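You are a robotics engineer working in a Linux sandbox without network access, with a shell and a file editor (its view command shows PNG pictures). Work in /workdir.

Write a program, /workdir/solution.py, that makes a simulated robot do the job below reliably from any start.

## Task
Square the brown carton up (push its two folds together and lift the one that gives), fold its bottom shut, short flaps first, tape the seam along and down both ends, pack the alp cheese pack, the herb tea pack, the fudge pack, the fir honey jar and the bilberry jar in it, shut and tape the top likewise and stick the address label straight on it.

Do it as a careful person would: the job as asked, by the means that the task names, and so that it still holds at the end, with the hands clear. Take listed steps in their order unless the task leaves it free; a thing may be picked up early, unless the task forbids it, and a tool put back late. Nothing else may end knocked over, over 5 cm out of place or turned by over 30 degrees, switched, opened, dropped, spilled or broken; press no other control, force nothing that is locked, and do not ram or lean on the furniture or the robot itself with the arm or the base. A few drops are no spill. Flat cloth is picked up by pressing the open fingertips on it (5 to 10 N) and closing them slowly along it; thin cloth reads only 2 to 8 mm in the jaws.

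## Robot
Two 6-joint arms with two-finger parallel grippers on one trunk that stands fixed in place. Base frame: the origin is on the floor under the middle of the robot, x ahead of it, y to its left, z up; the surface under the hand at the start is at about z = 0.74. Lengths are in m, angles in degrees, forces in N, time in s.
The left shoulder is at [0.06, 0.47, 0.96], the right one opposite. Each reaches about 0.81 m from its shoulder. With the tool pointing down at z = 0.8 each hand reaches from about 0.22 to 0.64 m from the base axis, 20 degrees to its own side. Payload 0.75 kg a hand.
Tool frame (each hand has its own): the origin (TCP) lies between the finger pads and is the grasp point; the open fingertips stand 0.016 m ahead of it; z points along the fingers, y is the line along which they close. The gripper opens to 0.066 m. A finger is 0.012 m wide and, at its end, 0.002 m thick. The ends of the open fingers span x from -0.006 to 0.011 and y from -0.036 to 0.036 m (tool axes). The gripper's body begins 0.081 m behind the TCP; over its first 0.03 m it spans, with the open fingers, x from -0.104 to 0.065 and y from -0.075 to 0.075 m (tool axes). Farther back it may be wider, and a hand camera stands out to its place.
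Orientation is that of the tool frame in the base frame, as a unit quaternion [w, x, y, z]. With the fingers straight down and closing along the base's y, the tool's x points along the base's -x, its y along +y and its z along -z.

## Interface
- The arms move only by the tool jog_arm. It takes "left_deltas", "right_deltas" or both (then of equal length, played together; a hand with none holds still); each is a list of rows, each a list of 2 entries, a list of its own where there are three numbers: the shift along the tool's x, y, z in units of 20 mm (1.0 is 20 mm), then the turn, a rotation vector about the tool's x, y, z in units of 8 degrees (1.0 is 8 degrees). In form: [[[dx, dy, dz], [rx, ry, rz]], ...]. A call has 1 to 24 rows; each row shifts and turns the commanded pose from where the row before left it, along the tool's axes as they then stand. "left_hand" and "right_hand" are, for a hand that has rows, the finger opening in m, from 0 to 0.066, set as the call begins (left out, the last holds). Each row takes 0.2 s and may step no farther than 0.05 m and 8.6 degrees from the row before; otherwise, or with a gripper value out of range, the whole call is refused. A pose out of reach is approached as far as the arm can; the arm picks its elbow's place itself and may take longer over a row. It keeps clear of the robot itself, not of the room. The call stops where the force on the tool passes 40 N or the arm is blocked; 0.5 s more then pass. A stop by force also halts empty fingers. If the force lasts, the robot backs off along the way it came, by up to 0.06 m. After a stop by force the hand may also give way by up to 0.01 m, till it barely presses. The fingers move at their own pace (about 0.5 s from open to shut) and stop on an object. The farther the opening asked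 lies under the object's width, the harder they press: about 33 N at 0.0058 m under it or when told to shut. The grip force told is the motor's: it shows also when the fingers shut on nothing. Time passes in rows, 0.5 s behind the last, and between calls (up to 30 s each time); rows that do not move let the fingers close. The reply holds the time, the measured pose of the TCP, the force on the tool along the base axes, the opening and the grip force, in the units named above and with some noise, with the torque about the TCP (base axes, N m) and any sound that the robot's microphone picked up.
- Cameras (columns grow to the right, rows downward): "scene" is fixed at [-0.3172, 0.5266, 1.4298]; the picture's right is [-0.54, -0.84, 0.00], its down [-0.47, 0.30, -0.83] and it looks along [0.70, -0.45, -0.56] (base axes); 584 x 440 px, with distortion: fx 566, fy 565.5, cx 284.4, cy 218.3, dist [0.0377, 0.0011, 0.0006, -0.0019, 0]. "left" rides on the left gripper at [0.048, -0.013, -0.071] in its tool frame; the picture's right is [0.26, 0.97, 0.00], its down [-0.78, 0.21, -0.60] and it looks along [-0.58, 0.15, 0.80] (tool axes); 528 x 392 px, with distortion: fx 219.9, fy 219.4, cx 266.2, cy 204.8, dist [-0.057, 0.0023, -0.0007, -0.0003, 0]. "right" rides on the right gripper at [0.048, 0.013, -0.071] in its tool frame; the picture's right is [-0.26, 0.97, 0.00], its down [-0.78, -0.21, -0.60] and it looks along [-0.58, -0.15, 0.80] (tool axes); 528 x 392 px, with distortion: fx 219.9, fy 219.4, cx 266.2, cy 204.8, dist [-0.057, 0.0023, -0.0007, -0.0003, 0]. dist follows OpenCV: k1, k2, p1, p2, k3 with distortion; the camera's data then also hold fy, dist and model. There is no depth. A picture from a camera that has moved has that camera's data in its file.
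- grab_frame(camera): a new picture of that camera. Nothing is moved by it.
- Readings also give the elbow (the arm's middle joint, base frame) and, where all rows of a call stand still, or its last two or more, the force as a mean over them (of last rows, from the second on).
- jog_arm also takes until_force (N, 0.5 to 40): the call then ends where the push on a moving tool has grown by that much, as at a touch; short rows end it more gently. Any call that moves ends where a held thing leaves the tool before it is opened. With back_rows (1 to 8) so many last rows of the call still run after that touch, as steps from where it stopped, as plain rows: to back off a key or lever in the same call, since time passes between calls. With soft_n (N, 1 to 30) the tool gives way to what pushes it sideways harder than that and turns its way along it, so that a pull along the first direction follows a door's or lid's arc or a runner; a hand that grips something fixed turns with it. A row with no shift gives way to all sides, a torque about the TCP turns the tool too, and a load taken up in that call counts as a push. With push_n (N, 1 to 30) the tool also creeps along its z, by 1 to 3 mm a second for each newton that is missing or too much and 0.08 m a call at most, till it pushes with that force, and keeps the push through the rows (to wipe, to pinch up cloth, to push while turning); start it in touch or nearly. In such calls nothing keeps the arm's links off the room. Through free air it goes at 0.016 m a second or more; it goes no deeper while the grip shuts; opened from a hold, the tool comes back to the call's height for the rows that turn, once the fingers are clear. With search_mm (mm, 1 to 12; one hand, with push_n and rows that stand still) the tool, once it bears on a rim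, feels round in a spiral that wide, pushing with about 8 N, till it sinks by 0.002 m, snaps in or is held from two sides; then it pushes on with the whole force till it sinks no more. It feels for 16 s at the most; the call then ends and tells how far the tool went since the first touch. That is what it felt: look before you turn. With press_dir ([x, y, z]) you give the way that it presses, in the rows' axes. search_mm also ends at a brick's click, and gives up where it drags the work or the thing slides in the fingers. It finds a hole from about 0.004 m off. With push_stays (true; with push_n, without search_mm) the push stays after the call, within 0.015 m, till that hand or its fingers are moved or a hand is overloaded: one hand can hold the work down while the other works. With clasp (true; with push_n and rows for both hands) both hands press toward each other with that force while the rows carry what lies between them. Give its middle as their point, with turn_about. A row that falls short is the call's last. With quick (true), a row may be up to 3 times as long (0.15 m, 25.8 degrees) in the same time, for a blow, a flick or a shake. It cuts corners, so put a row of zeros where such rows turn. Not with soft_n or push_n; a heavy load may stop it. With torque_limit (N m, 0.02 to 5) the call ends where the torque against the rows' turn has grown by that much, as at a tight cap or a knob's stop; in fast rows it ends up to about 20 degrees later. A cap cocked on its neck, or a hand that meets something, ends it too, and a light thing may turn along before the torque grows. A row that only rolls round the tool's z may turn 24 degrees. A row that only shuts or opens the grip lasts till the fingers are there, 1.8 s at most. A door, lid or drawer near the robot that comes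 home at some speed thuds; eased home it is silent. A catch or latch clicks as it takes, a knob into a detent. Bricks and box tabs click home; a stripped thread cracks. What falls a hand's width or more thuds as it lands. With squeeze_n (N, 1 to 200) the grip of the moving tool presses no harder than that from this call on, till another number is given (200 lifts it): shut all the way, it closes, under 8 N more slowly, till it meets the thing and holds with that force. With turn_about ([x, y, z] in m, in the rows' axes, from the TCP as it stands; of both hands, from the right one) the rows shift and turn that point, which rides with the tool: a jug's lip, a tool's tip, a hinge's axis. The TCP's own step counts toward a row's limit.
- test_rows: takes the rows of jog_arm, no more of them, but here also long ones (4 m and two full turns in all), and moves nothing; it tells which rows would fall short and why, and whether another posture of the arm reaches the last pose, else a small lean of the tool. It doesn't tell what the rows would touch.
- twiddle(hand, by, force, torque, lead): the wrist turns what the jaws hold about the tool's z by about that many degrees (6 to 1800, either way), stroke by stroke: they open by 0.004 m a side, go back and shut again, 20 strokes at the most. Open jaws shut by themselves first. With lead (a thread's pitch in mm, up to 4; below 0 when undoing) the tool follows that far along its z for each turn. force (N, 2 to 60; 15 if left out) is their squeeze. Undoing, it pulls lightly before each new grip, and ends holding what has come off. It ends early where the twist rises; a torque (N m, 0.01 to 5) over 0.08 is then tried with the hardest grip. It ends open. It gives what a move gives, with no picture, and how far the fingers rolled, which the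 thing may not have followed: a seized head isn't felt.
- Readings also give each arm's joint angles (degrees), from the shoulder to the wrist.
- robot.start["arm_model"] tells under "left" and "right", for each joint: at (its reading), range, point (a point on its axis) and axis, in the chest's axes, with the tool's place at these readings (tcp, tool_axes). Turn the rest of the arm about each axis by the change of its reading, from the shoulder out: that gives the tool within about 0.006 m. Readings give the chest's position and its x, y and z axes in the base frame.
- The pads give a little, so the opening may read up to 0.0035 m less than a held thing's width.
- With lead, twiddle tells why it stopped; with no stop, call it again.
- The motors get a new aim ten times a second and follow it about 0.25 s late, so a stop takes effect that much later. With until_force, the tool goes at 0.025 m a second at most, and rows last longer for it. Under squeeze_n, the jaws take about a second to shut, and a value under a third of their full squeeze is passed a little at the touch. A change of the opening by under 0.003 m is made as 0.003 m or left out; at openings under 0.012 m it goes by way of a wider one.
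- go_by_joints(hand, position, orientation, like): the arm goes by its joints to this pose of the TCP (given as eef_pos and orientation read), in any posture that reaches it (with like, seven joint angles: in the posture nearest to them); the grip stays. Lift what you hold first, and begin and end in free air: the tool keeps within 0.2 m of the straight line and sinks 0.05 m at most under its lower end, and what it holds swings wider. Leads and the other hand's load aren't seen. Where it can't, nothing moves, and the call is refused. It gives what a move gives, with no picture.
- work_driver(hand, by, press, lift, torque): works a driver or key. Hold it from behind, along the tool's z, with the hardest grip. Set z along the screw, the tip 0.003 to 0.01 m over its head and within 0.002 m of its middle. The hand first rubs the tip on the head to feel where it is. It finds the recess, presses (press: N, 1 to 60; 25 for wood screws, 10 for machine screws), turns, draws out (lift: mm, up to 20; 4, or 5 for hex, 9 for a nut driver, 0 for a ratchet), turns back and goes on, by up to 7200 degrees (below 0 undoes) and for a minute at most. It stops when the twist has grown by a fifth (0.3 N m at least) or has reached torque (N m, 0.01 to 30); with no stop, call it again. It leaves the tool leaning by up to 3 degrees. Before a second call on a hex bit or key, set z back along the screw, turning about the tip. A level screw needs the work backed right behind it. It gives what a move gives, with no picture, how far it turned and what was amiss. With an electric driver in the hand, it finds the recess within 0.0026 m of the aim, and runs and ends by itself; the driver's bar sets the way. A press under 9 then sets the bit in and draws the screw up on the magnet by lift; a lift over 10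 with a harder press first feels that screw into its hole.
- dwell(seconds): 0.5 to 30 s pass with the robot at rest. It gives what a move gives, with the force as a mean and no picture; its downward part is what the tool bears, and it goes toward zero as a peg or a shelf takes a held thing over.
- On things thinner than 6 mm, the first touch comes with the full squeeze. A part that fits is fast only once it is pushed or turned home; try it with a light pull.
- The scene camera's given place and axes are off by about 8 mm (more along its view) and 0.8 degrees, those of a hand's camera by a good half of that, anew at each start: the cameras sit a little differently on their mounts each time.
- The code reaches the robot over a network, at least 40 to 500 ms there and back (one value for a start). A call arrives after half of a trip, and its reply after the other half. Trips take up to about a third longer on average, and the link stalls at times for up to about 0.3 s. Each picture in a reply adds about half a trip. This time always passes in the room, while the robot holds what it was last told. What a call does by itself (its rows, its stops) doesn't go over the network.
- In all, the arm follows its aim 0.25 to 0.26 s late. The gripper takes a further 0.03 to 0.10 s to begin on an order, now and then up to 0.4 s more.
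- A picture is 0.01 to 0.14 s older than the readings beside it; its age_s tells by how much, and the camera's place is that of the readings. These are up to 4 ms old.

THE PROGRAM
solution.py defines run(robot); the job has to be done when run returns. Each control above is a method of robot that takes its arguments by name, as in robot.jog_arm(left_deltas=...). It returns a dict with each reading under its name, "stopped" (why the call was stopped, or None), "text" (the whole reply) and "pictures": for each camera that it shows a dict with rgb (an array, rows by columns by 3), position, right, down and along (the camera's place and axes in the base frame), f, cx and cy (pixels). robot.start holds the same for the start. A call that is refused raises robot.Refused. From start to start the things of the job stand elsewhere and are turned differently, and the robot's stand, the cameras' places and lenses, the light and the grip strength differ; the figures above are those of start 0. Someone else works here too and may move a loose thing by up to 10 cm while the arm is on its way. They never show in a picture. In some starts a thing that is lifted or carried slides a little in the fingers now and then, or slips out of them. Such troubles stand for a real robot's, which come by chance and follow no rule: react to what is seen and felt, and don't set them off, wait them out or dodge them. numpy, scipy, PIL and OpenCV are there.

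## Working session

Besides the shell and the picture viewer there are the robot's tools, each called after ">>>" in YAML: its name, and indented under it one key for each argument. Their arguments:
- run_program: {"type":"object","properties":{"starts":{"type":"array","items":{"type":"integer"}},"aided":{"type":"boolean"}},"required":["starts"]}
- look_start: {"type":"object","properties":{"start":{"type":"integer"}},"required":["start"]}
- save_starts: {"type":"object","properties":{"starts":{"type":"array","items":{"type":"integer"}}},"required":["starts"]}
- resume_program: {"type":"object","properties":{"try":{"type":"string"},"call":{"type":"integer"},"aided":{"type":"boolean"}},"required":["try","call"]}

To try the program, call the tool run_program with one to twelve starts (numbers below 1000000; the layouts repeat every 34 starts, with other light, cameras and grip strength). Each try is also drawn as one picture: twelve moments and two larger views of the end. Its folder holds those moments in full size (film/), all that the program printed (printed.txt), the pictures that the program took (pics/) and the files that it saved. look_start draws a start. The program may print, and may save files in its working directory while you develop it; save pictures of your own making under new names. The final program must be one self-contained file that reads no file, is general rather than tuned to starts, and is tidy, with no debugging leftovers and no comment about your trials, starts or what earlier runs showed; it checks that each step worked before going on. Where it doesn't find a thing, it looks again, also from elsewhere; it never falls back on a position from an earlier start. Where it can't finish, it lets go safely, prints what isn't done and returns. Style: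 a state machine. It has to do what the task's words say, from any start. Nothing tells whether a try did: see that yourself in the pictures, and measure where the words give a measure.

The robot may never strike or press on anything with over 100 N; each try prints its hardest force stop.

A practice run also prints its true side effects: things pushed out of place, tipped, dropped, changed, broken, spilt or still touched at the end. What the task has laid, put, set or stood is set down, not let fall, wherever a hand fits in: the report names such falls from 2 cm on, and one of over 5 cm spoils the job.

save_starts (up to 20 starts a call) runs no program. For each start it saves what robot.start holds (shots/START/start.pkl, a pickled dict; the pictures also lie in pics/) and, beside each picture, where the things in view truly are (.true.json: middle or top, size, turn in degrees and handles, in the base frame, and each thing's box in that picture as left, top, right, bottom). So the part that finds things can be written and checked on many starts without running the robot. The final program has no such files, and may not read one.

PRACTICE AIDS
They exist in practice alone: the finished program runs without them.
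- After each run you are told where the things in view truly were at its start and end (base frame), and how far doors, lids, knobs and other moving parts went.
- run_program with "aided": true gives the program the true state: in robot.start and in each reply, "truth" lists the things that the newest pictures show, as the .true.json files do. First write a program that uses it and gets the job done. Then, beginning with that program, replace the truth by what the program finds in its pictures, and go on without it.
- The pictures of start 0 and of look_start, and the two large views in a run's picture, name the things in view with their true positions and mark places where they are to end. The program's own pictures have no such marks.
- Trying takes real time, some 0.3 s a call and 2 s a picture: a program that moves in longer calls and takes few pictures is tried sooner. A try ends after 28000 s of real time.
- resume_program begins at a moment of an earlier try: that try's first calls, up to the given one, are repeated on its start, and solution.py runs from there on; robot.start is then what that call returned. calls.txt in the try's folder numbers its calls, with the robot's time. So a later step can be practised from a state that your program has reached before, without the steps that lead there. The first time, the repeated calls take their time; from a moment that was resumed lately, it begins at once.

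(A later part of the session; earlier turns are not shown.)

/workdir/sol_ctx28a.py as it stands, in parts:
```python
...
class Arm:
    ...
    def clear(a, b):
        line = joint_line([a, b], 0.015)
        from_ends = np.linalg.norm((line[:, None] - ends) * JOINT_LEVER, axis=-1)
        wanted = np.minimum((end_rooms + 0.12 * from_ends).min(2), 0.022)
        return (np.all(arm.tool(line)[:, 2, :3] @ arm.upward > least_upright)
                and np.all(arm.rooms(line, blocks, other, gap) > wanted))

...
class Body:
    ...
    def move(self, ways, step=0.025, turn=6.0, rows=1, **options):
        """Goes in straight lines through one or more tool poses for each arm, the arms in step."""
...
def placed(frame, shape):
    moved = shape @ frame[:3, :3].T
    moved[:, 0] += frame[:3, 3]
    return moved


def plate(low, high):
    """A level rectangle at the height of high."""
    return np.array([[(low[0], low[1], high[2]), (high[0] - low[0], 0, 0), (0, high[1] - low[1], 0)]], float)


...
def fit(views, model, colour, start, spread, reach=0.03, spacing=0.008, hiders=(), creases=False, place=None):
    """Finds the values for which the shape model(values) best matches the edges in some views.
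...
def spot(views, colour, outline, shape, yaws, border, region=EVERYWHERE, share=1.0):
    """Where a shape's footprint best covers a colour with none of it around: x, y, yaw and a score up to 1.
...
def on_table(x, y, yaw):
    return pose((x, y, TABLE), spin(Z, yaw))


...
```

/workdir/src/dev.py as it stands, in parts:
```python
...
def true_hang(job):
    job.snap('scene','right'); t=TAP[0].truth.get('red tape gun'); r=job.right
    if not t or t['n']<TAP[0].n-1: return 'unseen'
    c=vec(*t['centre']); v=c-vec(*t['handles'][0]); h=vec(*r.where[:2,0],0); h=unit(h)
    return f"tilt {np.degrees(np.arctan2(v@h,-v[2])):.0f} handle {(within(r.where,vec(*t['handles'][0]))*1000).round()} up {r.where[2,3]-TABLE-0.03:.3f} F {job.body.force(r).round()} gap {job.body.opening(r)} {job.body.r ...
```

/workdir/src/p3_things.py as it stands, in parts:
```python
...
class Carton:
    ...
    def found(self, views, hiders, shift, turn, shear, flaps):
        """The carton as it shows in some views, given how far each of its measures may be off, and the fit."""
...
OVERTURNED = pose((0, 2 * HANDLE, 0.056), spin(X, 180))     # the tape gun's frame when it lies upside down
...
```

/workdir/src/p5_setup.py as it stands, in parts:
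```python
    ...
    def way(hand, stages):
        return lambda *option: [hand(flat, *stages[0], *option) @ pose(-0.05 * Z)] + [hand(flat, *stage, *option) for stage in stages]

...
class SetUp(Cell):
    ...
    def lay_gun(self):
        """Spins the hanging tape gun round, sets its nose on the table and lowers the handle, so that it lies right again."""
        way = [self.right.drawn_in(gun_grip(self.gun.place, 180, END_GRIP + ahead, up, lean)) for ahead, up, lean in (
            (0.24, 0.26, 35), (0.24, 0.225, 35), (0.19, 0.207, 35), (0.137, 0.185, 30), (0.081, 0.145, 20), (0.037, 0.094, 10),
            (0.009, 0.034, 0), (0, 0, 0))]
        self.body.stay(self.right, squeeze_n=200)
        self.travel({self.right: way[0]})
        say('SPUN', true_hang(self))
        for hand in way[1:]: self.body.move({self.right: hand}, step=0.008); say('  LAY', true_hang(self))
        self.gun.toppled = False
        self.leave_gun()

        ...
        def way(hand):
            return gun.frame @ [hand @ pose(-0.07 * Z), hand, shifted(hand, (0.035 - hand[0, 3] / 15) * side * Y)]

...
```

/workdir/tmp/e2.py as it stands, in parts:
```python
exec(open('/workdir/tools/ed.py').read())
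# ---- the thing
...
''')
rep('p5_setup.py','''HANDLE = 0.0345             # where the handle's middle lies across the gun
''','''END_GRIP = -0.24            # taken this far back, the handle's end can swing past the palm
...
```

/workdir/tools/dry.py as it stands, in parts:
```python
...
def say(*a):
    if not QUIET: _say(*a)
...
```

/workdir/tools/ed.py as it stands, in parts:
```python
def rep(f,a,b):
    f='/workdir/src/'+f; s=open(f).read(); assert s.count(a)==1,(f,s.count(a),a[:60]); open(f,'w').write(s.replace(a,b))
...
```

```bash
cd /workdir && sed -n 125,310p src/p3_things.py
```

```text
        spread += [3] * 6 + [0.003] * 3 + [0.4] * 3 if camera.arm else [1e-3] * 6 + [0.006] * 3 + [0.6] * 3
    result = fit(views, lambda values: placed(on_table(*values[:3]), FLAT), "card",
                 np.r_[guess, np.zeros(12 * len(cameras))], spread, reach=0.06,
                 place=lambda view, values: view.frame(*share(view.camera, values)))
    for camera in cameras:
        offsets, camera.correction = share(camera, result.values)
        if camera.arm:
            camera.arm.offsets = offsets
    return result


TOPPLED = pose((-0.0245, 0, 0.0255), spin(Y, 90))       # a jar's frame when it lies on its side, its lid toward x
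HANDLE = 0.0345                                         # where the handle's middle lies across the tape gun
OVERTURNED = pose((0, 2 * HANDLE, 0.056), spin(X, 180))     # the tape gun's frame when it lies upside down


@dataclass(eq=False)
class Thing:
    """Something that stands on the table: how it looks, how big it is and where it was last seen."""
    name: str
    colour: str
    face: np.ndarray        # the level part of it that has this colour
    shape: np.ndarray
    low: np.ndarray         # two corners of a cuboid round it
    high: np.ndarray
    yaws: range
    outline: str = "anything"
    parts: tuple = ()       # smaller cuboids that fit it better
    squeeze: float = 15.0   # how hard it may be gripped
    place: np.ndarray = None
    slipped: bool = False   # whether it has fallen from a hand, and may have come to rest in any way
    toppled: bool = False

    @property
    def is_jar(self):
        return len(self.yaws) == 1

    def frame_at(self, place):
        return on_table(*place) @ (TOPPLED if self.toppled else np.eye(4))

    @property
    def frame(self):
        return self.frame_at(self.place)

    @property
    def block(self):
        return Block.spanning(self.low, self.high, self.frame)

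    @property
    def centre(self):
        return self.block.frame[:3, 3]

    @property
    def blocks(self):
        return [Block.spanning(low, high, self.frame) for low, high in self.parts] or [self.block]

    def moved(self, move):
        """The thing after a shift, and a turn about its middle."""
        swing = spin(Z, self.place[2]) - spin(Z, self.place[2] + move[2])
        return replace(self, place=self.place + move + swing @ (self.low + self.high) / 2)

    def find(self, views, region, hiders=(), least=0.55):
        """Looks for the thing over some cells of the grid and keeps its place. Tells whether it showed well enough."""
        best = least
        for outline, share in dict.fromkeys(((self.outline, 1), (self.colour, 1), (self.outline, 0.4))):
            cells = region
            for _ in range(3):
                *guess, score = spot(views, self.colour, outline, self.face, self.yaws, 0.015, cells, share)
                if score < 0.15:
                    break
                result = fit(views, lambda values: placed(on_table(*values), self.shape), self.outline, guess,
                             (0.015, 0.015, 1e-3 if self.is_jar else 15), 0.012, 0.005, hiders, creases=True)
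                if result.support + score / 2 > best:
                    best, self.place = result.support + score / 2, result.values
                if best > 1.02:
                    return True
                cells = cells & ~near(vec(*guess), 0.04)
        return best > least

    def find_toppled(self, views, region, hiders):
        """Tells whether a jar shows on its side, and keeps its place then. The lid's rim has its colour, the neck has not."""
        def tint(frame, height):
            points = carry(frame, [0.025 * heading(angle) + height * Z for angle in range(135, 226, 9)])
            like, clear = np.concatenate([view.seen(self.colour, points) for view in views], 1)
            return like @ clear / (clear.sum() + 3)

        centre = spot(views, "anything", "anything", disc(0, 0, 0.035, 0.027), [0], 0.015, region)[:2]
        best, self.toppled = 0.88, False
        for yaw in range(0, 360, 30):
            result = fit(views, lambda values: placed(on_table(*values) @ TOPPLED, self.shape), "anything", (*centre, yaw),
                         (0.015, 0.015, 15), 0.012, 0.005, hiders, creases=True)
            frame = on_table(*result.values) @ TOPPLED
            score = result.support + tint(frame, 0.0445) - tint(frame, 0.034)
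            if score > best:
                best, self.place, self.toppled = score, result.values, True
        say('toppled', self.toppled, round(best, 2), self.place)
        return self.toppled


def pack(name, colour, length, width, height):
    low, high = vec(-length / 2, -width / 2, 0), vec(length / 2, width / 2, height)
    return Thing(name, colour, plate(low, high), cuboid(low, high), low, high, range(-90, 90, 10), squeeze=5.5)


def jar(name, colour):
    return Thing(name, colour, disc(0, 0, 0.049, 0.025), np.concatenate([cylinder(0.0255, 0.004, 0.049), disc(0, 0, 0.004, 0.0255)]),
                 vec(-0.026, -0.026, 0), vec(0.026, 0.026, 0.049), range(1))


def goods():
    return [pack("alp cheese pack", "yellow", 0.085, 0.052, 0.042), pack("herb tea pack", "green", 0.09, 0.05, 0.045),
            pack("fudge pack", "red", 0.08, 0.048, 0.032), jar("fir honey jar", "yellow"), jar("bilberry jar", "white")]


# The tape gun's frame has its origin on the side plate at the nose, z along the roller and x from the handle to the nose.
ROLL, ROLLER, ROLLER_RADIUS = vec(-0.112, 0.061, 0), vec(-0.006, 0.001, 0.029), 0.012
GUN = np.concatenate([
    cuboid((-0.294, 0.0235, 0.012), (-0.165, 0.0445, 0.046)),
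    placed(pose(ROLL), cylinder(0.0545, 0.004, 0.054)), placed(pose(ROLL), disc(0, 0, 0.004, 0.0545)),
    placed(pose(ROLLER), cylinder(ROLLER_RADIUS, -0.026, 0.027)), disc(*ROLLER[:2], 0.002, ROLLER_RADIUS),
    [((-0.06, 0.075, 0.005), (0.043, -0.08, 0), (0, 0, 0.048)),                 # the tape on its way to the roller
     ((-0.186, 0.075, 0.002), (0.106, 0, 0), (0, -0.058, 0)),                   # the side plate
     ((-0.003, 0.01, 0.002), (-0.077, 0.065, 0), (-0.1, 0, 0)),
     ((-0.186, 0.017, 0.002), (0.18, -0.02, 0), (0, 0.013, 0))]])
GUN_PARTS = (((-0.296, 0.022, 0), (-0.165, 0.047, 0.047)), ((-0.167, 0.01, 0), (-0.057, 0.095, 0.058)),
             ((-0.146, 0.005, 0), (-0.078, 0.116, 0.058)), ((-0.08, -0.015, 0), (0.015, 0.045, 0.058)))


class TapeGun(Thing):
    """It lies on its side plate, unless a fall has overturned it."""

    def frame_at(self, place):
        return on_table(*place) @ (OVERTURNED if self.toppled else np.eye(4))

    def find_toppled(self, views, region, hiders):
        """Tells whether it shows upside down, and keeps its place then. The side plate then hides the roll's red hub."""
        *guess, _ = spot(views, "red", "red", plate((-0.294, 0.023), (-0.186, 0.045, 0.046)), range(-90, 91, 4), 0.015, region)
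        result = fit(views, lambda values: placed(on_table(*values) @ OVERTURNED, self.shape), "anything", guess,
                     (0.015, 0.015, 15), 0.012, 0.005, hiders, creases=True)
        hub = carry(on_table(*result.values), np.linspace(vec(-0.135, 0.04, 0.055), vec(-0.09, 0.04, 0.055), 8))
        red, clear = np.concatenate([view.seen("red", hub) for view in views], 1)
        self.toppled = result.support - red @ clear / (clear.sum() + 1) > 0.62
        say('overturned', self.toppled, round(result.support, 2), round(red @ clear / (clear.sum() + 1), 2), result.values)
        if self.toppled:
            self.place = result.values
        return self.toppled


def tape_gun():
    face = np.concatenate([plate((-0.294, 0.023), (-0.165, 0.045, 0.05)), disc(*ROLL[:2], 0.05, 0.048)])
    return TapeGun("tape gun", "red", face, GUN, vec(-0.296, -0.015, 0), vec(0.015, 0.117, 0.058), range(-60, 61, 4),
                   parts=GUN_PARTS)


# The label's frame has x along the label, from its free end toward the feeder's back.
FEEDER = 0.075
LABEL = plate((-0.057, -0.038), (0.057, 0.038, 0))


def address_label():
    face = placed(pose(FEEDER * Z), LABEL)
    return Thing("address label", "white", face, face, vec(-0.035, -0.062, 0), vec(0.087, 0.062, FEEDER),
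                 range(-60, 61, 6), "white")


def near(point, radius):
    """The cells of the grid round a point."""
    return np.linalg.norm(GRID[..., :2] - point[:2], axis=-1) < radius


def table_top(views):
    """How far ahead the table begins, and the cells of the grid that lie on it."""
    table, ahead, across = plan_view(views, "table", TABLE) > 0.5, GRID[:, 0, 0], GRID[0, :, 1]
    edge = np.percentile(ahead[np.argmax(table[:, table.any(0) & (np.abs(across) < 0.55)], 0)], 25)
    spanned = across[table[np.abs(ahead - edge - 0.15) < 0.15].mean(0) > 0.3]
    return edge, np.outer(ahead > edge, (across >= spanned.min()) & (across <= spanned.max()))


def leaflet_block(views, beyond):
    """The room that the leaflet takes up at the back of the table, found from the largest patch of white there."""
    white = np.uint8((plan_view(views, "white", TABLE + 0.005) > 0.5) & (GRID[..., 0] > beyond) & (np.abs(GRID[..., 1]) < 0.45))
    patches = cv2.connectedComponents(white)[1]
    largest = np.bincount(patches[white > 0], minlength=1).argmax()
    cells = GRID[cv2.morphologyEx(white * (patches == largest), cv2.MORPH_OPEN, np.ones((1, 17))) > 0]
    foot = cells[:, 0].min() if len(cells) else GRID[-1, 0, 0]
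    return Block.spanning((0, -0.36, -0.1), (0.2, 0.36, 0.31), pose((foot - 0.01, 0, TABLE), spin(Y, 22)))
```

```bash
cd /workdir && sed -n 225,303p src/p4_cell.py; sed -n 120,160p src/p7_pack.py; cat runs/117_start12/printed.txt | tail -8 | cut -c1-250; tail -5 runs/117_start12/calls.txt | cut -c1-300
```

```text
        return views

    def measure_flaps(self, *flaps):
        """Looks at the standing carton and seeks some of its flaps, which may have come to rest at any angle."""
        views = self.inspect(0.02, (5, 8, 5, 8))
        for flap in flaps:
            self.carton.upper[flap] = self.carton.flap_angle(views, flap, np.arange(-64, 75 if flap % 2 else 110, 3))
        say('flaps', self.carton.upper)
        self.find_carton(views, 0.005, 2, 2, (0, 8, 0, 8))

    def confirm(self, name, shape, colour, thing=None):
        """Checks, from where the hands are, that a thing still is where it was seen."""
        result = fit(self.snap("left", "right", "scene"), lambda values: placed(pose((*values, 0)), shape), colour,
                     (0, 0), (0.003, 0.003), 0.012, hiders=self.hiders(thing))
        say('confirm', name, result.values, round(result.support, 2), result.marks)
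        if result.marks > 20 and result.support < 0.3 - 0.08 * self.attempt:
            raise Trouble(f"the {name} has been moved")

    def look_at(self, centre, arm, distance, twice=False):
        """Pictures of a point from steeply above, and if wanted from one side as well."""
        toward = azimuth(arm.shoulder - centre)
        views = self.look(centre, distance, {arm: toward + vec(-40, 0, 40)}, elevations=(65, 80))
        if twice:
            with suppress(NoWay):
                views += self.look(centre, distance, {arm: toward + vec(-100, 100)})[:1]
        return views

    def cells_round(self, thing, radius):
        """Where a thing may be, near the place at which it was last seen."""
        blocks = self.blocks(thing, carton=False) + (self.carton.blocks[:1] if self.carton else [])
        return self.free_cells(thing, blocks, 0) & near(thing.place, radius)

    def find_thing(self, thing, arm, distance=0.22):
        """Takes a close look at a thing. If it doesn't show plainly, wider ones follow, and then the hand's half of the table."""
        def shows(views, radius, least):
            return thing.find(views, self.cells_round(thing, radius), self.hiders(thing), least)

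        def shows_closely():
            return shows(self.look_at(thing.centre, arm, distance)[:1], 0.02, 0.95)

        if shows_closely():
            return
        views, last = [], thing.place
        half = [vec(x, -arm.mirror * y, TABLE) for x, y in ((0.35, 0.2), (0.35, 0.45), (0.55, 0.45), (0.55, 0.2))]
        for points, farther, radius, least in ([thing.centre], 1.5, 0.14, 0.8), ([thing.centre], 1.7, 0.3, 0.8), (half, 1.6, 2, 0.55):
            for point in points:
                with suppress(NoWay):
                    views += self.look_at(point, arm, (distance + 0.01 * self.attempt) * farther, twice=len(points) == 1)
            if views and shows(views, radius, least):
                if np.linalg.norm((thing.place - last)[:2]) > 0.02:
                    shows_closely()
                return
        raise Trouble(f"the {thing.name} was not found")

    def lies_toppled(self, thing, arm, distance=0.22, radius=0.14):
        """Looks whether a jar lies on its side, or the tape gun upside down."""
        views = self.look_at(thing.centre, arm, 1.5 * distance, twice=True)
        return (thing.find_toppled(views, self.cells_round(thing, radius + 0.04 * self.attempt), self.hiders(thing))
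                and thing.find_toppled(views + self.look_at(thing.centre, arm, distance)[:1], self.cells_round(thing, 0.03),
                                       self.hiders(thing)))

    def confirm_carton(self):
        self.confirm("carton", self.carton.shape if self.carton else placed(on_table(*self.flat), FLAT), "card")

    def confirm_thing(self, thing):
        self.confirm(thing.name, placed(thing.frame, thing.shape), thing.outline, thing)

    def approach(self, goals, gaps, backs, check=None, step=0.015):
        """Travels to points short of the goals by the given shifts, makes a last check, then goes straight in."""
        def short_of(arm):
            poses = [shifted(goals[arm], share * backs[arm]) for share in (1, 0.75, 0.5)]
            return next((hand for hand in poses if arm.joints(hand)[1] > -2), poses[0])

        self.travel({arm: short_of(arm) for arm in goals}, gaps)
        if check:
            check()
        self.body.trim(*goals, tolerance=0.003)
        self.body.move({arm: [shifted(goal, short * unit(backs[arm])) for short in (0.012, 0.006, 0.002, 0)]
                        for arm, goal in goals.items()}, step=step)

    def place_for_taping(self):
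        """Slides the carton back to its place, should it have got out of the tape gun's reach, or too close to something."""
        self.inspect(0.02, (1, 6, 1, 6), SHUT)
        frames = self.carton.frame, self.work_place()
        now, there = self.taping_costs(frames) + self.standing_costs(frames) + crowding(footprints(frames), gun_room(self.gun))
        say('place costs', round(now, 2), round(there, 2))
        if now > max(0.7, there + 0.3) and self.attempt < 3:
            self.slide(frames[1])

    def tidy_gun(self):
        """Brings the tape gun back to where it belongs if it lies too far off, and first makes room for it."""
        for _ in range(3):
            off = np.linalg.inv(self.gun_home.block.frame) @ self.gun.block.frame
            say('gun off', off[:2, 3], azimuth(off[:3, 0]))
            if np.linalg.norm(off[:2, 3]) < 0.04 and abs(azimuth(off[:3, 0])) < 26 and not self.gun.slipped:
                return
            self.find_gun()
            start = self.carton.frame
            shifts = vec(*itertools.product(np.arange(-2, 7) / 100, np.arange(0, 13) / 100, [0]))
            frames = [shifted(start, shift) for shift in shifts]
            outlines, costs = footprints(frames), self.standing_costs(frames) + [effort(shift) for shift in shifts]
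            gun, costs = min(((gun, costs + cost + crowding(outlines, gun_room(gun))) for gun, cost in self.homes()),
                             key=lambda home: home[1].min())
            if shifts[costs.argmin()].any():
                self.slide(frames[costs.argmin()])
            self.shift_gun(gun.place)
        raise Trouble("the tape gun does not stay where it is put")

    def turning_place(self):
        """A point on the table round which the carton can turn without meeting anything."""
        points = vec(*itertools.product(np.arange(35, 45) / 100, np.arange(-10, 9) / 100, [TABLE + 0.005]))
        clear = np.min([block.distance(points) for block in self.blocks(carton=False)], 0) - np.hypot(END, SIDE)
        return points[np.argmin(np.linalg.norm(points[:, :2] - (0.37, -0.02), axis=1) + 3 * np.maximum(0.025 - clear, 0)
                                + 9 * np.maximum(self.edge + 0.08 - points[:, 0], 0)), :2]

    def turn_over(self):
        """Lifts the carton by two opposite corners and turns it about the line between them."""
        self.inspect(0.02, 2)
        start, end = self.carton.frame, vec(*self.turning_place(), TABLE + SITTING)
        middle, yaw = TURNING + (end - TURNING) * (0.6, 0.6, 0), 90 - azimuth(diagonal(start))
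[44 92s] end
[47 97s] thing tape gun [0.508 -0.425 -0.516] ([0.357, -0.37, 0.769], -1.0)
[53 105s] overturned False 0.31 0.65 [0.52 -0.434 -2.087]
[53 105s] CHECK upright False
[57 111s] confirm tape gun [0 0] 0.71 505
EXC Trouble('the arm stopped: stopped in row 7 (right hand): the held thing left the tool; the commanded pose is now the measured one') [('hang_gun', 1721), ('move', 437), ('play', 404), ('send', 420)]
calls 62 real 130s cpu 29s
                                                                                                                                                                                                                                                          
58 112.3 s jog_arm
59 113.3 s jog_arm
60 115.9 s jog_arm
61 117.8 s jog_arm
62 120.9 s jog_arm
```

```bash
cd /workdir && cat > /tmp/e1.py <<'EOF'
exec(open('/workdir/tools/ed.py').read())
rep('p5_setup.py',"""            (0.009, 0.034, 0), (0, 0, 0))]""","""            (0.009, 0.034, 0), (0.001, 0.008, 0))]""")
rep('p5_setup.py',"""        for hand in way[1:]: self.body.move({self.right: hand}, step=0.008); say('  LAY', true_hang(self))
""","""        self.body.move({self.right: way[1:]}, step=0.008, rest=3)
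        say('  LAY', true_hang(self))
""")
rep('p3_things.py',"""        *guess, _ = spot(views, "red", "red", plate((-0.294, 0.023), (-0.186, 0.045, 0.046)), range(-90, 91, 4), 0.015, region)
        result = fit(views, lambda values: placed(on_table(*values) @ OVERTURNED, self.shape), "anything", guess,
                     (0.015, 0.015, 15), 0.012, 0.005, hiders, creases=True)
""","""        *handle, _ = spot(views, "red", "red", plate((-0.294, 0.023), (-0.186, 0.045, 0.046)), range(-90, 91, 4), 0.015, region)
        fits = [fit(views, lambda values: placed(on_table(*values) @ OVERTURNED, self.shape), "anything", guess,
                    (0.015, 0.015, 15), 0.012, 0.005, hiders, creases=True) for guess in (handle, self.place)]
        result = max(fits, key=lambda found: found.support)
""")
rep('p3_things.py',"(clear.sum() + 1) > 0.62","(clear.sum() + 1) > 0.58")
EOF
python3 /tmp/e1.py && cat tools/ed.py && bash tools/mk.sh fl && cat tools/dry.py | head -80
```

```text
def rep(f,a,b):
    f='/workdir/src/'+f; s=open(f).read(); assert s.count(a)==1,(f,s.count(a),a[:60]); open(f,'w').write(s.replace(a,b))
def between(f,a,z,b):
    f='/workdir/src/'+f; s=open(f).read(); assert s.count(a)==1,(f,s.count(a),a[:60]); i=s.index(a); j=s.index(z,i+1) if z else len(s); open(f,'w').write(s[:i]+b+s[j:])
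"""dry.py starts... : the whole job with perfect tracking and no perception, to find planning failures"""
import sys; sys.path.insert(0,'/workdir/tools')
exec(open('/workdir/tools/off.py').read())
import traceback
QUIET=os.environ.get('V') is None
_say=say
def say(*a):
    if not QUIET: _say(*a)
true_box=wall=lambda *a:''; true_gun=true_thing=true_label=lambda *a:''
class Refused(Exception): pass
def dry(st,jitter=0):
    c=fake(st,Job); b=c.body; c.robot=types.SimpleNamespace(Refused=Refused); rng=np.random.default_rng(st+100*jitter); notes=[]; c.gun_home=None
    if os.environ.get('N'):
        g=np.random.default_rng(st+1000*int(os.environ['N'])); common=vec(*g.normal(0,0.006,2),0)
        c.flat=c.flat+common+g.normal(0,1,3)*(0.001,0.001,0.4); c.edge+=common[0]+g.normal(0,0.005); c.fixed[0].frame=shifted(c.fixed[0].frame,X*(common[0]+g.normal(0,0.008)))
        for t in c.loose: t.place=t.place+common+g.normal(0,1,3)*(0.002,0.002,0.6*(not t.is_jar))
    c.table=GRID[...,0]>c.edge
    c.minm=99
    def send(states,options):
        for arm,rows in states.items():
            m=arm.joints(arm.tool(rows[:,:6]))[1].min(); c.minm=min(c.minm,m)
            arm.sent,arm.aim,arm.drift,arm.push=np.split(rows[-1],[6,12,18]); arm.read=arm.aim.copy()
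        b.reply['time']+=0.2*len(rows)+0.6; b.sounds.append('rip')
    b.send=send; b.reply=dict(time=0); b.force=lambda arm:-1.5*arm.push*(arm is b.right); b.feel=lambda d,*a:{arm:-0.004*Z for arm in d}
    for a in c.arms: a.read=a.aim=SURVEY[-1].copy(); a.sent=a.aim.copy()
    def opening(arm):
        if arm.gap>0: return arm.gap
        if c.taken and arm is c.left: return 2*c.taken.high[1]
        return 0.02 if arm is c.right else 0.003
    b.opening=opening; c.snap=lambda *n:[None]*len(n); c.confirm=lambda *a:None
    def find_lying():
        centre=c.carton.frame[:3,3] if c.carton else on_table(*c.flat)[:3,3]; c.look_round(centre,0.36)
        if c.carton: c.carton=Carton(c.carton.frame,91); c.flat=flat_of(c.carton)
    c.find_lying=find_lying
    def find_carton(*a,**k):
        if jitter and c.moved: c.carton.frame=pose(c.carton.frame[:3,3]+(*rng.normal(0,0.004,2),0),spin(Z,rng.normal(0,1.5))@c.carton.frame[:3,:3])
        c.moved=False
    c.find_carton=find_carton; c.moved=False
    def flap_angle(s,views,flap,angles):
        if flap%2==0 and c.state=='fold_short_flaps' and not c.upright and s.upper[flap]>60 and jitter%2: return 76
        return s.upper[flap]
    Carton.flap_angle=flap_angle; Thing.find=lambda s,*a:True
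    globals()['fit']=lambda views,model,colour,start,*a,**k:Fit(vec(*start),0,0.9,99)
    globals()['stripe_contrast']=lambda v,f,p,n:np.ones(len(p))
    def round_edge(stages,force,passed):
        for s in stages:
            c.roll([s],force,rest=0)
            if s[0]>0.146 or s[0]<0 and s[1]>0.01: return True
    c.round_edge=round_edge
    _roll=c.roll
    def roll(stages,*a,**k):
        c.swerve=-0.8*wrist_flex(stages[-1][2]); return _roll(stages,*a,**k)
    c.roll=roll
    _sl=c.slide; c.slide=lambda g:(notes.append('slide'),_sl(g))[1]
    _pa=c.put_aside; c.put_aside=lambda:(notes.append('aside:'+c.taken.name[:4]),_pa())[1]
    c.fallback=False; _sq=c.squaring_place
    def sq(*m): c.fallback=not m; return _sq(*m)
    c.squaring_place=sq
    c.state='gather'; f0=c.flat.copy(); t0=time.process_time()
    while c.state!='done':
        s=c.state; c.minm=99; c.moved=s in('stand_up','turn_over','fold_long_flaps','splay'); say('##',s)
        try: nxt=getattr(c,s)()
        except Trouble as e:
            notes.append(f"FAIL {s}{int(c.upright)}/{c.packed}: {e} {[f.name for f in traceback.extract_tb(e.__traceback__)][2:5]}"); break
        if c.minm<-5: notes.append(f'{s}{int(c.upright)} m{c.minm:.0f}')
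        if s=='make_room' and (c.flat!=f0).any(): notes.append(f'drag{((c.flat-f0)*(100,100,1)).round()}'.replace('. ',' '))
        if s=='make_room':
            r=room(flat_outline(c.flat)+0.02*Z,c.gun.blocks)
            if r<0: notes.append(f'OVERLAP{r*1000:.0f}')
            if c.fallback: notes.append('FALLBACK')
        if s=='peel_label' and c.pinch[:2]!=(-65,35): notes.append(str(c.pinch))
        if s=='place_for_taping': f=c.carton.frame; notes.append(f"({f[0,3]*100:.0f},{f[1,3]*100:.0f},{azimuth(f[:3,0]):.0f} c{c.taping_costs([f])[0]:.1f} s{c.standing_costs([f])[0]:.1f} g{crowding(footprints([f]),gun_room(c.gun))[0]:.1f})")
        if s in('make_room','return_gun','tidy_gun') and (s!='return_gun' or c.upright):
            off=np.linalg.inv(c.gun_home.block.frame)@c.gun.block.frame; t=f"gun{np.linalg.norm(off[:2,3])*100:.1f}/{azimuth(off[:3,0]):.0f}"
            if t!='gun0.0/0' and t!='gun0.0/-0' and (s!='tidy_gun' or t!=lastg): notes.append(s[0]+t)
            lastg=t
        if s==os.environ.get('U'): break
        order=[*STATES,'done']; c.state=nxt or order[order.index(s)+1]
    print(st,f'{time.process_time()-t0:.0f}s',*notes,flush=True); return c
if __name__=='__main__':
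```

>>> run_program:
  starts: [4,6,12,20,26]
  aided: true

```text
start 4: the program ran to its end; ended at 286 s after 163 calls; force stops 0; side effects: none; picture: runs/118_start4/film.png
truly, at the start (base frame, m): brown carton middle [0.271, 0.074, 0.742], turned -78.0 degrees; alp cheese pack middle [0.249, 0.256, 0.761], turned 179.0 degrees; brown carton inside top [0.222, 0.064, 0.828], turned -78.0 degrees; herb tea pack middle [0.317, 0.451, 0.762], turned -71.0 degrees; fudge pack middle [0.364, 0.299, 0.756], turned -11.0 degrees; fir honey jar middle [0.474, 0.462, 0.764], turned -168.0 degrees; bilberry jar middle [0.515, 0.333, 0.764], turned -174.0 degrees; address label middle [0.265, -0.484, 0.815], turned -121.0 degrees; brown carton back top flap middle [0.402, -0.072, 0.752], turned to 0.0 degrees (shut 90.0, open 0.0); brown carton back wall middle [0.305, -0.092, 0.752], turned to 178.0 degrees (shut 90.0, open 0.0); brown carton front top flap middle [0.368, 0.095, 0.742], turned to 0.0 degrees (shut 90.0, open 0.0); brown carton left top flap middle [0.357, 0.128, 0.749], turned to 0.0 degrees (shut 90.0, open 0.0); brown carton left wall middle [0.264, 0.109, 0.749], turned to 2.0 degrees (shut 90.0, open 0.0); brown carton back bottom flap middle [0.209, -0.112, 0.752], turned to 0.0 degrees (shut 90.0, open 0.0); brown carton left bottom flap middle [0.171, 0.089, 0.749], turned to 0.0 degrees (shut 90.0, open 0.0); leaflet middle [0.702, 0.076, 0.873], turned -95.0 degrees
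truly, at the end (base frame, m): brown carton middle [0.271, 0.074, 0.742], turned -78.0 degrees; alp cheese pack middle [0.249, 0.256, 0.761], turned 179.0 degrees; brown carton inside top [0.222, 0.064, 0.828], turned -78.0 degrees; herb tea pack middle [0.317, 0.451, 0.762], turned -71.0 degrees; fudge pack middle [0.364, 0.299, 0.756], turned -11.0 degrees; fir honey jar middle [0.474, 0.462, 0.764], turned -168.0 degrees; bilberry jar middle [0.515, 0.333, 0.764], turned -174.0 degrees; address label middle [0.265, -0.484, 0.815], turned -121.0 degrees; label feeder middle [0.287, -0.497, 0.777], turned -121.0 degrees; red tape gun middle [0.48, -0.328, 0.769], turned 3.0 degrees; brown carton left top flap middle [0.357, 0.128, 0.749], turned to 0.0 degrees (shut 90.0, open 0.0); brown carton right wall middle [0.313, -0.127, 0.745], turned to 2.0 degrees (shut 90.0, open 0.0); brown carton right bottom flap middle [0.22, -0.146, 0.745], turned to -0.0 degrees (shut 90.0, open 0.0); brown carton left wall middle [0.264, 0.109, 0.749], turned to 2.0 degrees (shut 90.0, open 0.0); brown carton back wall middle [0.305, -0.092, 0.752], turned to 178.0 degrees (shut 90.0, open 0.0); brown carton right top flap middle [0.406, -0.107, 0.745], turned to -0.0 degrees (shut 90.0, open 0.0)
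truly, parts that move: brown carton back top flap turns from 90 (shut) to 0 (open) degrees: 0 at the start, 0 to 0 on the way, 0 at the end; brown carton back wall turns from 90 (shut) to 0 (open) degrees: 178 at the start, 178 to 178 on the way, 178 at the end; brown carton front top flap turns from 90 (shut) to 0 (open) degrees: 0 at the start, 0 to 0 on the way, 0 at the end; brown carton left top flap turns from 90 (shut) to 0 (open) degrees: 0 at the start, 0 to 0 on the way, 0 at the end; brown carton left wall turns from 90 (shut) to 0 (open) degrees: 2 at the start, 2 to 2 on the way, 2 at the end; brown carton back bottom flap turns from 90 (shut) to 0 (open) degrees: 0 at the start, 0 to 0 on the way, 0 at the end; brown carton left bottom flap turns from 90 (shut) to 0 (open) degrees: 0 at the start, 0 to 0 on the way, 0 at the end; brown carton front bottom flap turns from 90 (shut) to 0 (open) degrees: 0 at the start, 0 to 0 on the way, 0 at the end

start 6: the program ran to its end; ended at 307 s after 164 calls; force stops 0; side effects: none; picture: runs/118_start6/film.png
truly, at the start (base frame, m): brown carton middle [0.405, 0.048, 0.742], turned -78.0 degrees; alp cheese pack middle [0.362, 0.257, 0.761], turned 44.0 degrees; brown carton inside top [0.356, 0.038, 0.828], turned -78.0 degrees; herb tea pack middle [0.461, 0.297, 0.762], turned 86.0 degrees; fudge pack middle [0.639, 0.366, 0.756], turned 135.0 degrees; fir honey jar middle [0.365, 0.404, 0.764], turned 97.0 degrees; bilberry jar middle [0.533, 0.424, 0.764], turned -3.0 degrees; address label middle [0.413, -0.53, 0.815], turned -83.0 degrees; brown carton front bottom flap middle [0.308, 0.028, 0.742], turned to 0.0 degrees (shut 90.0, open 0.0); brown carton back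 bottom flap middle [0.343, -0.139, 0.752], turned to 0.0 degrees (shut 90.0, open 0.0); brown carton left bottom flap middle [0.305, 0.063, 0.749], turned to 0.0 degrees (shut 90.0, open 0.0); brown carton back wall middle [0.44, -0.119, 0.752], turned to 178.0 degrees (shut 90.0, open 0.0); brown carton left wall middle [0.398, 0.082, 0.749], turned to 2.0 degrees (shut 90.0, open 0.0); brown carton right bottom flap middle [0.354, -0.172, 0.745], turned to -0.0 degrees (shut 90.0, open 0.0); brown carton right wall middle [0.447, -0.153, 0.745], turned to 2.0 degrees (shut 90.0, open 0.0); brown carton front top flap middle [0.502, 0.068, 0.742], turned to 0.0 degrees (shut 90.0, open 0.0)
truly, at the end (base frame, m): brown carton middle [0.405, 0.048, 0.742], turned -78.0 degrees; alp cheese pack middle [0.362, 0.257, 0.761], turned 44.0 degrees; herb tea pack middle [0.461, 0.297, 0.762], turned 86.0 degrees; fudge pack middle [0.639, 0.366, 0.756], turned 135.0 degrees; fir honey jar middle [0.365, 0.404, 0.764], turned 97.0 degrees; bilberry jar middle [0.533, 0.424, 0.764], turned -3.0 degrees; address label middle [0.413, -0.53, 0.815], turned -83.0 degrees; label feeder middle [0.439, -0.527, 0.777], turned -83.0 degrees; red tape gun middle [0.473, -0.338, 0.769], turned -6.0 degrees; brown carton right bottom flap middle [0.354, -0.172, 0.745], turned to -0.0 degrees (shut 90.0, open 0.0); brown carton back bottom flap middle [0.343, -0.139, 0.752], turned to 0.0 degrees (shut 90.0, open 0.0); brown carton right wall middle [0.447, -0.153, 0.745], turned to 2.0 degrees (shut 90.0, open 0.0); brown carton back wall middle [0.44, -0.119, 0.752], turned to 178.0 degrees (shut 90.0, open 0.0); brown carton left wall middle [0.398, 0.082, 0.749], turned to 2.0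 degrees (shut 90.0, open 0.0); brown carton left bottom flap middle [0.305, 0.063, 0.749], turned to 0.0 degrees (shut 90.0, open 0.0)
truly, parts that move: brown carton front bottom flap turns from 90 (shut) to 0 (open) degrees: 0 at the start, 0 to 0 on the way, 0 at the end; brown carton back bottom flap turns from 90 (shut) to 0 (open) degrees: 0 at the start, 0 to 0 on the way, 0 at the end; brown carton left bottom flap turns from 90 (shut) to 0 (open) degrees: 0 at the start, 0 to 0 on the way, 0 at the end; brown carton back wall turns from 90 (shut) to 0 (open) degrees: 178 at the start, 178 to 178 on the way, 178 at the end; brown carton left wall turns from 90 (shut) to 0 (open) degrees: 2 at the start, 2 to 2 on the way, 2 at the end; brown carton right bottom flap turns from 90 (shut) to 0 (open) degrees: -0 at the start, -0 to -0 on the way, -0 at the end; brown carton right wall turns from 90 (shut) to 0 (open) degrees: 2 at the start, 2 to 2 on the way, 2 at the end; brown carton front top flap turns from 90 (shut) to 0 (open) degrees: 0 at the start, 0 to 0 on the way, 0 at the end

start 12: the program ran to its end; ended at 119 s after 62 calls; force stops 0; side effects: none; picture: runs/118_start12/film.png
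truly, at the start (base frame, m): brown carton middle [0.342, 0.028, 0.742], turned -82.0 degrees; alp cheese pack middle [0.288, 0.393, 0.761], turned 41.0 degrees; brown carton inside top [0.293, 0.022, 0.828], turned -82.0 degrees; herb tea pack middle [0.377, 0.245, 0.762], turned -91.0 degrees; fudge pack middle [0.43, 0.492, 0.756], turned -9.0 degrees; fir honey jar middle [0.479, 0.237, 0.764], turned 52.0 degrees; bilberry jar middle [0.442, 0.367, 0.764], turned -133.0 degrees; address label middle [0.435, -0.548, 0.815], turned -57.0 degrees; brown carton back wall middle [0.365, -0.14, 0.752], turned to 178.0 degrees (shut 90.0, open 0.0); brown carton left wall middle [0.338, 0.063, 0.749], turned to 2.0 degrees (shut 90.0, open 0.0); brown carton back bottom flap middle [0.267, -0.153, 0.752], turned to 0.0 degrees (shut 90.0, open 0.0); brown carton back top flap middle [0.462, -0.127, 0.752], turned to 0.0 degrees (shut 90.0, open 0.0); brown carton front bottom flap middle [0.244, 0.015, 0.742], turned to 0.0 degrees (shut 90.0, open 0.0); brown carton front top flap middle [0.44, 0.041, 0.742], turned to 0.0 degrees (shut 90.0, open 0.0); brown carton left bottom flap middle [0.244, 0.051, 0.749], turned to 0.0 degrees (shut 90.0, open 0.0); brown carton left top flap middle [0.432, 0.076, 0.749], turned to 0.0 degrees (shut 90.0, open 0.0)
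truly, at the end (base frame, m): brown carton middle [0.342, 0.028, 0.742], turned -82.0 degrees; alp cheese pack middle [0.288, 0.393, 0.761], turned 41.0 degrees; brown carton inside top [0.293, 0.022, 0.828], turned -82.0 degrees; herb tea pack middle [0.377, 0.245, 0.762], turned -91.0 degrees; fudge pack middle [0.43, 0.492, 0.756], turned -9.0 degrees; fir honey jar middle [0.479, 0.237, 0.764], turned 52.0 degrees; bilberry jar middle [0.442, 0.367, 0.764], turned -133.0 degrees; address label middle [0.435, -0.548, 0.815], turned -57.0 degrees; red tape gun middle [0.363, -0.37, 0.769], turned -2.0 degrees; brown carton right bottom flap middle [0.275, -0.187, 0.745], turned to -0.0 degrees (shut 90.0, open 0.0); label feeder middle [0.457, -0.534, 0.777], turned -57.0 degrees; brown carton right wall middle [0.369, -0.175, 0.745], turned to 2.0 degrees (shut 90.0, open 0.0); brown carton back bottom flap middle [0.267, -0.153, 0.752], turned to 0.0 degrees (shut 90.0, open 0.0); brown carton left top flap middle [0.432, 0.076, 0.749], turned to 0.0 degrees (shut 90.0, open 0.0); brown carton back wall middle [0.365, -0.14, 0.752], turned to 178.0 degrees (shut 90.0, open 0.0); brown carton left wall middle [0.338, 0.063, 0.749], turned to 2.0 degrees (shut 90.0, open 0.0)
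truly, parts that move: brown carton back wall turns from 90 (shut) to 0 (open) degrees: 178 at the start, 178 to 178 on the way, 178 at the end; brown carton left wall turns from 90 (shut) to 0 (open) degrees: 2 at the start, 2 to 2 on the way, 2 at the end; brown carton back bottom flap turns from 90 (shut) to 0 (open) degrees: 0 at the start, 0 to 0 on the way, 0 at the end; brown carton back top flap turns from 90 (shut) to 0 (open) degrees: 0 at the start, 0 to 0 on the way, 0 at the end; brown carton front bottom flap turns from 90 (shut) to 0 (open) degrees: 0 at the start, 0 to 0 on the way, 0 at the end; brown carton front top flap turns from 90 (shut) to 0 (open) degrees: 0 at the start, 0 to 0 on the way, 0 at the end; brown carton left bottom flap turns from 90 (shut) to 0 (open) degrees: 0 at the start, 0 to 0 on the way, 0 at the end; brown carton left top flap turns from 90 (shut) to 0 (open) degrees: 0 at the start, 0 to 0 on the way, 0 at the end

start 20: the program ran to its end; ended at 328 s after 162 calls; force stops 0; side effects: none; picture: runs/118_start20/film.png
truly, at the start (base frame, m): brown carton middle [0.466, 0.204, 0.742], turned -101.0 degrees; alp cheese pack middle [0.271, 0.341, 0.761], turned -90.0 degrees; brown carton inside top [0.417, 0.213, 0.828], turned -101.0 degrees; herb tea pack middle [0.403, 0.4, 0.762], turned -87.0 degrees; fudge pack middle [0.39, 0.507, 0.756], turned -147.0 degrees; fir honey jar middle [0.272, 0.543, 0.764], turned 2.0 degrees; bilberry jar middle [0.531, 0.507, 0.764], turned 172.0 degrees; address label middle [0.416, -0.368, 0.815], turned -81.0 degrees; brown carton back bottom flap middle [0.338, 0.055, 0.752], turned to 0.0 degrees (shut 90.0, open 0.0); brown carton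 back wall middle [0.435, 0.037, 0.752], turned to 178.0 degrees (shut 90.0, open 0.0); red tape gun middle [0.406, -0.166, 0.769], turned 7.0 degrees; brown carton back top flap middle [0.532, 0.019, 0.752], turned to 0.0 degrees (shut 90.0, open 0.0); brown carton front bottom flap middle [0.369, 0.222, 0.742], turned to 0.0 degrees (shut 90.0, open 0.0); brown carton left bottom flap middle [0.379, 0.256, 0.749], turned to 0.0 degrees (shut 90.0, open 0.0); brown carton left wall middle [0.473, 0.238, 0.749], turned to 2.0 degrees (shut 90.0, open 0.0); brown carton front top flap middle [0.563, 0.186, 0.742], turned to 0.0 degrees (shut 90.0, open 0.0)
truly, at the end (base frame, m): brown carton middle [0.462, 0.21, 0.742], turned -98.0 degrees; alp cheese pack middle [0.271, 0.341, 0.761], turned -90.0 degrees; brown carton inside top [0.413, 0.216, 0.828], turned -98.0 degrees; herb tea pack middle [0.403, 0.4, 0.762], turned -87.0 degrees; fudge pack middle [0.39, 0.507, 0.756], turned -147.0 degrees; fir honey jar middle [0.272, 0.543, 0.764], turned 2.0 degrees; bilberry jar middle [0.531, 0.507, 0.764], turned 172.0 degrees; address label middle [0.416, -0.368, 0.815], turned -81.0 degrees; label feeder middle [0.442, -0.363, 0.777], turned -81.0 degrees; brown carton left bottom flap middle [0.373, 0.257, 0.749], turned to 0.0 degrees (shut 90.0, open 0.0); brown carton front bottom flap middle [0.364, 0.223, 0.742], turned to 0.0 degrees (shut 90.0, open 0.0); brown carton left wall middle [0.467, 0.244, 0.749], turned to 2.0 degrees (shut 90.0, open 0.0); red tape gun middle [0.394, -0.137, 0.767], turned -7.0 degrees; brown carton left top flap middle [0.561, 0.232, 0.749], turned to 0.0 degrees (shut 90.0, open 0.0); brown carton front top flap middle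 [0.56, 0.196, 0.742], turned to 0.0 degrees (shut 90.0, open 0.0); brown carton back bottom flap middle [0.341, 0.055, 0.752], turned to 0.0 degrees (shut 90.0, open 0.0)
truly, parts that move: brown carton back bottom flap turns from 90 (shut) to 0 (open) degrees: 0 at the start, 0 to 0 on the way, 0 at the end; brown carton back wall turns from 90 (shut) to 0 (open) degrees: 178 at the start, 178 to 178 on the way, 178 at the end; brown carton back top flap turns from 90 (shut) to 0 (open) degrees: 0 at the start, 0 to 0.1 on the way, 0.1 at the end; brown carton front bottom flap turns from 90 (shut) to 0 (open) degrees: 0 at the start, 0 to 0 on the way, 0 at the end; brown carton left bottom flap turns from 90 (shut) to 0 (open) degrees: 0 at the start, 0 to 0 on the way, 0 at the end; brown carton left wall turns from 90 (shut) to 0 (open) degrees: 2 at the start, 2 to 2 on the way, 2 at the end; brown carton front top flap turns from 90 (shut) to 0 (open) degrees: 0 at the start, 0 to 0 on the way, 0 at the end; brown carton left top flap turns from 90 (shut) to 0 (open) degrees: 0 at the start, 0 to 0 on the way, 0 at the end

start 26: the program ran to its end; ended at 323 s after 172 calls; force stops 0; side effects: none; picture: runs/118_start26/film.png
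truly, at the start (base frame, m): brown carton middle [0.44, 0.028, 0.742], turned -87.0 degrees; alp cheese pack middle [0.337, 0.386, 0.761], turned 1.0 degrees; brown carton inside top [0.39, 0.026, 0.828], turned -87.0 degrees; herb tea pack middle [0.452, 0.402, 0.762], turned -158.0 degrees; fudge pack middle [0.454, 0.253, 0.756], turned 106.0 degrees; fir honey jar middle [0.558, 0.224, 0.764], turned 50.0 degrees; bilberry jar middle [0.329, 0.291, 0.764], turned -17.0 degrees; address label middle [0.396, -0.58, 0.815], turned -114.0 degrees; brown carton front bottom flap middle [0.341, 0.024, 0.742], turned to 0.0 degrees (shut 90.0, open 0.0); brown carton back bottom flap middle [0.349, -0.146, 0.752], turned to 0.0 degrees (shut 90.0, open 0.0); brown carton left bottom flap middle [0.344, 0.059, 0.749], turned to 0.0 degrees (shut 90.0, open 0.0); brown carton back wall middle [0.447, -0.141, 0.752], turned to 178.0 degrees (shut 90.0, open 0.0); brown carton left wall middle [0.438, 0.063, 0.749], turned to 2.0 degrees (shut 90.0, open 0.0); brown carton right bottom flap middle [0.354, -0.181, 0.745], turned to -0.0 degrees (shut 90.0, open 0.0); brown carton right wall middle [0.449, -0.177, 0.745], turned to 2.0 degrees (shut 90.0, open 0.0); brown carton front top flap middle [0.539, 0.033, 0.742], turned to 0.0 degrees (shut 90.0, open 0.0)
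truly, at the end (base frame, m): brown carton middle [0.44, 0.028, 0.742], turned -87.0 degrees; alp cheese pack middle [0.337, 0.386, 0.761], turned 1.0 degrees; brown carton inside top [0.39, 0.026, 0.828], turned -87.0 degrees; herb tea pack middle [0.452, 0.402, 0.762], turned -158.0 degrees; fudge pack middle [0.454, 0.253, 0.756], turned 106.0 degrees; fir honey jar middle [0.558, 0.224, 0.764], turned 50.0 degrees; bilberry jar middle [0.329, 0.291, 0.764], turned -17.0 degrees; address label middle [0.396, -0.58, 0.815], turned -114.0 degrees; red tape gun middle [0.473, -0.367, 0.769], turned -5.0 degrees; label feeder middle [0.419, -0.59, 0.777], turned -114.0 degrees; brown carton right bottom flap middle [0.354, -0.181, 0.745], turned to -0.0 degrees (shut 90.0, open 0.0); brown carton back bottom flap middle [0.349, -0.146, 0.752], turned to 0.0 degrees (shut 90.0, open 0.0); brown carton right wall middle [0.449, -0.177, 0.745], turned to 2.0 degrees (shut 90.0, open 0.0); brown carton back wall middle [0.447, -0.141, 0.752], turned to 178.0 degrees (shut 90.0, open 0.0); brown carton right top flap middle [0.544, -0.172, 0.745], turned to -0.0 degrees (shut 90.0, open 0.0); brown carton back top flap middle [0.546, -0.137, 0.752], turned to 0.0 degrees (shut 90.0, open 0.0)
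truly, parts that move: brown carton front bottom flap turns from 90 (shut) to 0 (open) degrees: 0 at the start, 0 to 0 on the way, 0 at the end; brown carton back bottom flap turns from 90 (shut) to 0 (open) degrees: 0 at the start, 0 to 0 on the way, 0 at the end; brown carton left bottom flap turns from 90 (shut) to 0 (open) degrees: 0 at the start, 0 to 0 on the way, 0 at the end; brown carton back wall turns from 90 (shut) to 0 (open) degrees: 178 at the start, 178 to 178 on the way, 178 at the end; brown carton left wall turns from 90 (shut) to 0 (open) degrees: 2 at the start, 2 to 2 on the way, 2 at the end; brown carton right bottom flap turns from 90 (shut) to 0 (open) degrees: -0 at the start, -0 to -0 on the way, -0 at the end; brown carton right wall turns from 90 (shut) to 0 (open) degrees: 2 at the start, 2 to 2 on the way, 2 at the end; brown carton front top flap turns from 90 (shut) to 0 (open) degrees: 0 at the start, 0 to 0 on the way, 0 at the end
```

```bash
cd /workdir; for d in runs/118_*; do echo == $d; grep -E "CHECK|HUNG|SPUN|LAY|FLIP|overturned|NOW|While|EXC|FETCH" $d/printed.txt | cut -c1-200; done
```

```text
== runs/118_start12
[53 104s] overturned False 0.31 0.66 [0.52 -0.433 -1.795]
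[53 104s] CHECK upright False
EXC Trouble('the arm stopped: stopped in row 6 (right hand): the held thing left the tool; the commanded pose is now the measured one') [('hang_gun', 1722), ('move', 437), ('play', 404), ('send', 420)
== runs/118_start20
[50 99s] overturned False 0.3 0.94 [0.557 -0.2 6.807]
[50 99s] CHECK upright False
[61 124s] HUNG tilt -6 handle [-7 -1 15] up 0.272 F [0 0 -6] gap 0.0219
[66 135s] SPUN tilt 28 handle [-5 -0 17] up 0.272 F [-1 0 -2] gap 0.0216
[71 150s] LAY tilt 93 handle [9 -0 19] up 0.012 F [3 1 4] gap 0.0216
[73 155s] FLIPPED [0.415, -0.196, 0.767]
[73 155s] FETCH
[76 157s] overturned False 0.23 0.0 [0.702 -0.176 17.91 ]
While trying to take up the tape gun: the tape gun was not found.
[101 210s] FETCH
[104 213s] overturned False 0.58 0.0 [0.555 -0.189 3.489]
While trying to take up the tape gun: the tape gun was not found.
[129 265s] FETCH
[132 267s] overturned False 0.21 0.0 [0.658 -0.226 -0.035]
While trying to take up the tape gun: the right arm has no way to get there.
[157 318s] FETCH
While trying to take up the tape gun: the right arm has no way to get there.
[161 324s] NOW give_up
== runs/118_start26
[48 78s] overturned False 0.35 0.96 [0.602 -0.444 -5.045]
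[48 78s] CHECK upright False
[61 102s] HUNG tilt -11 handle [-2 4 10] up 0.274 F [1 -0 -7] gap 0.0218
[66 110s] SPUN tilt 28 handle [-5 -5 9] up 0.269 F [-5 0 -6] gap 0.0217
[71 124s] LAY tilt 92 handle [7 -4 17] up 0.012 F [2 0 3] gap 0.0217
[73 127s] FLIPPED [0.463, -0.403, 0.768]
[73 127s] FETCH
[79 136s] overturned False 0.21 0.0 [0.656 -0.366 4.195]
While trying to take up the tape gun: the tape gun was not found.
[112 210s] FETCH
[119 221s] overturned True 0.86 0.0 [0.601 -0.418 -9.716]
[123 229s] overturned True 0.85 0.0 [0.6 -0.416 -9.727]
[133 246s] HUNG tilt -14 handle [4 4 10] up 0.273 F [0 0 -6] gap 0.0218
[138 255s] SPUN tilt 24 handle [1 -5 8] up 0.268 F [-3 -1 -4] gap 0.0217
[143 268s] LAY tilt 89 handle [4 -5 11] up 0.011 F [1 -0 2] gap 0.0217
[162 298s] NOW tape
== runs/118_start4
[49 80s] overturned False 0.31 0.94 [0.617 -0.365 2.632]
[49 80s] CHECK upright False
[60 101s] HUNG tilt -5 handle [-5 -1 17] up 0.271 F [0 -0 -6] gap 0.022
[65 110s] SPUN tilt 31 handle [-10 -1 17] up 0.272 F [1 0 -2] gap 0.0217
[70 123s] LAY tilt 94 handle [7 0 22] up 0.014 F [3 0 3] gap 0.0217
[72 126s] FLIPPED [0.477, -0.349, 0.767]
[72 126s] FETCH
[80 141s] overturned True 0.84 0.0 [0.628 -0.356 2.375]
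[84 149s] overturned True 0.87 0.0 [0.628 -0.355 2.144]
[96 167s] HUNG tilt -8 handle [1 -1 11] up 0.271 F [0 0 -7] gap 0.022
[101 176s] SPUN tilt 29 handle [-3 -1 12] up 0.271 F [0 2 -2] gap 0.0217
[106 189s] LAY tilt 91 handle [-1 1 15] up 0.013 F [-2 0 13] gap 0.0217
While trying to take up the tape gun: the arm stopped: stopped in row 8 (right hand): the held thing left the tool; the commanded pose is now the measured one.
[125 211s] FETCH
[131 220s] overturned False 0.3 0.84 [0.619 -0.378 2.269]
[152 260s] NOW tape
== runs/118_start6
[48 80s] overturned False 0.33 0.88 [0.594 -0.426 -9.303]
[48 80s] CHECK upright False
[59 103s] HUNG tilt -8 handle [-11 5 15] up 0.273 F [1 1 -6] gap 0.0218
[64 112s] SPUN tilt 29 handle [-6 -8 18] up 0.272 F [-4 -1 -5] gap 0.0217
[69 125s] LAY tilt 94 handle [12 -5 22] up 0.013 F [-2 -3 12] gap 0.0217
[71 129s] FLIPPED [0.467, -0.374, 0.767]
[71 129s] FETCH
[77 138s] overturned False 0.16 0.0 [0.742 -0.489 -8.853]
While trying to take up the tape gun: the tape gun was not found.
[105 196s] FETCH
[111 204s] overturned True 0.74 0.0 [0.605 -0.396 -9.395]
[115 213s] overturned True 0.84 0.0 [0.604 -0.399 -11.349]
[125 231s] HUNG tilt -12 handle [-0 5 11] up 0.274 F [-0 -1 -7] gap 0.0218
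[130 240s] SPUN tilt 25 handle [4 -8 13] up 0.272 F [-5 -1 -4] gap 0.0217
[135 253s] LAY tilt 90 handle [4 -5 13] up 0.012 F [-1 -0 10] gap 0.0217
[154 282s] NOW tape
```

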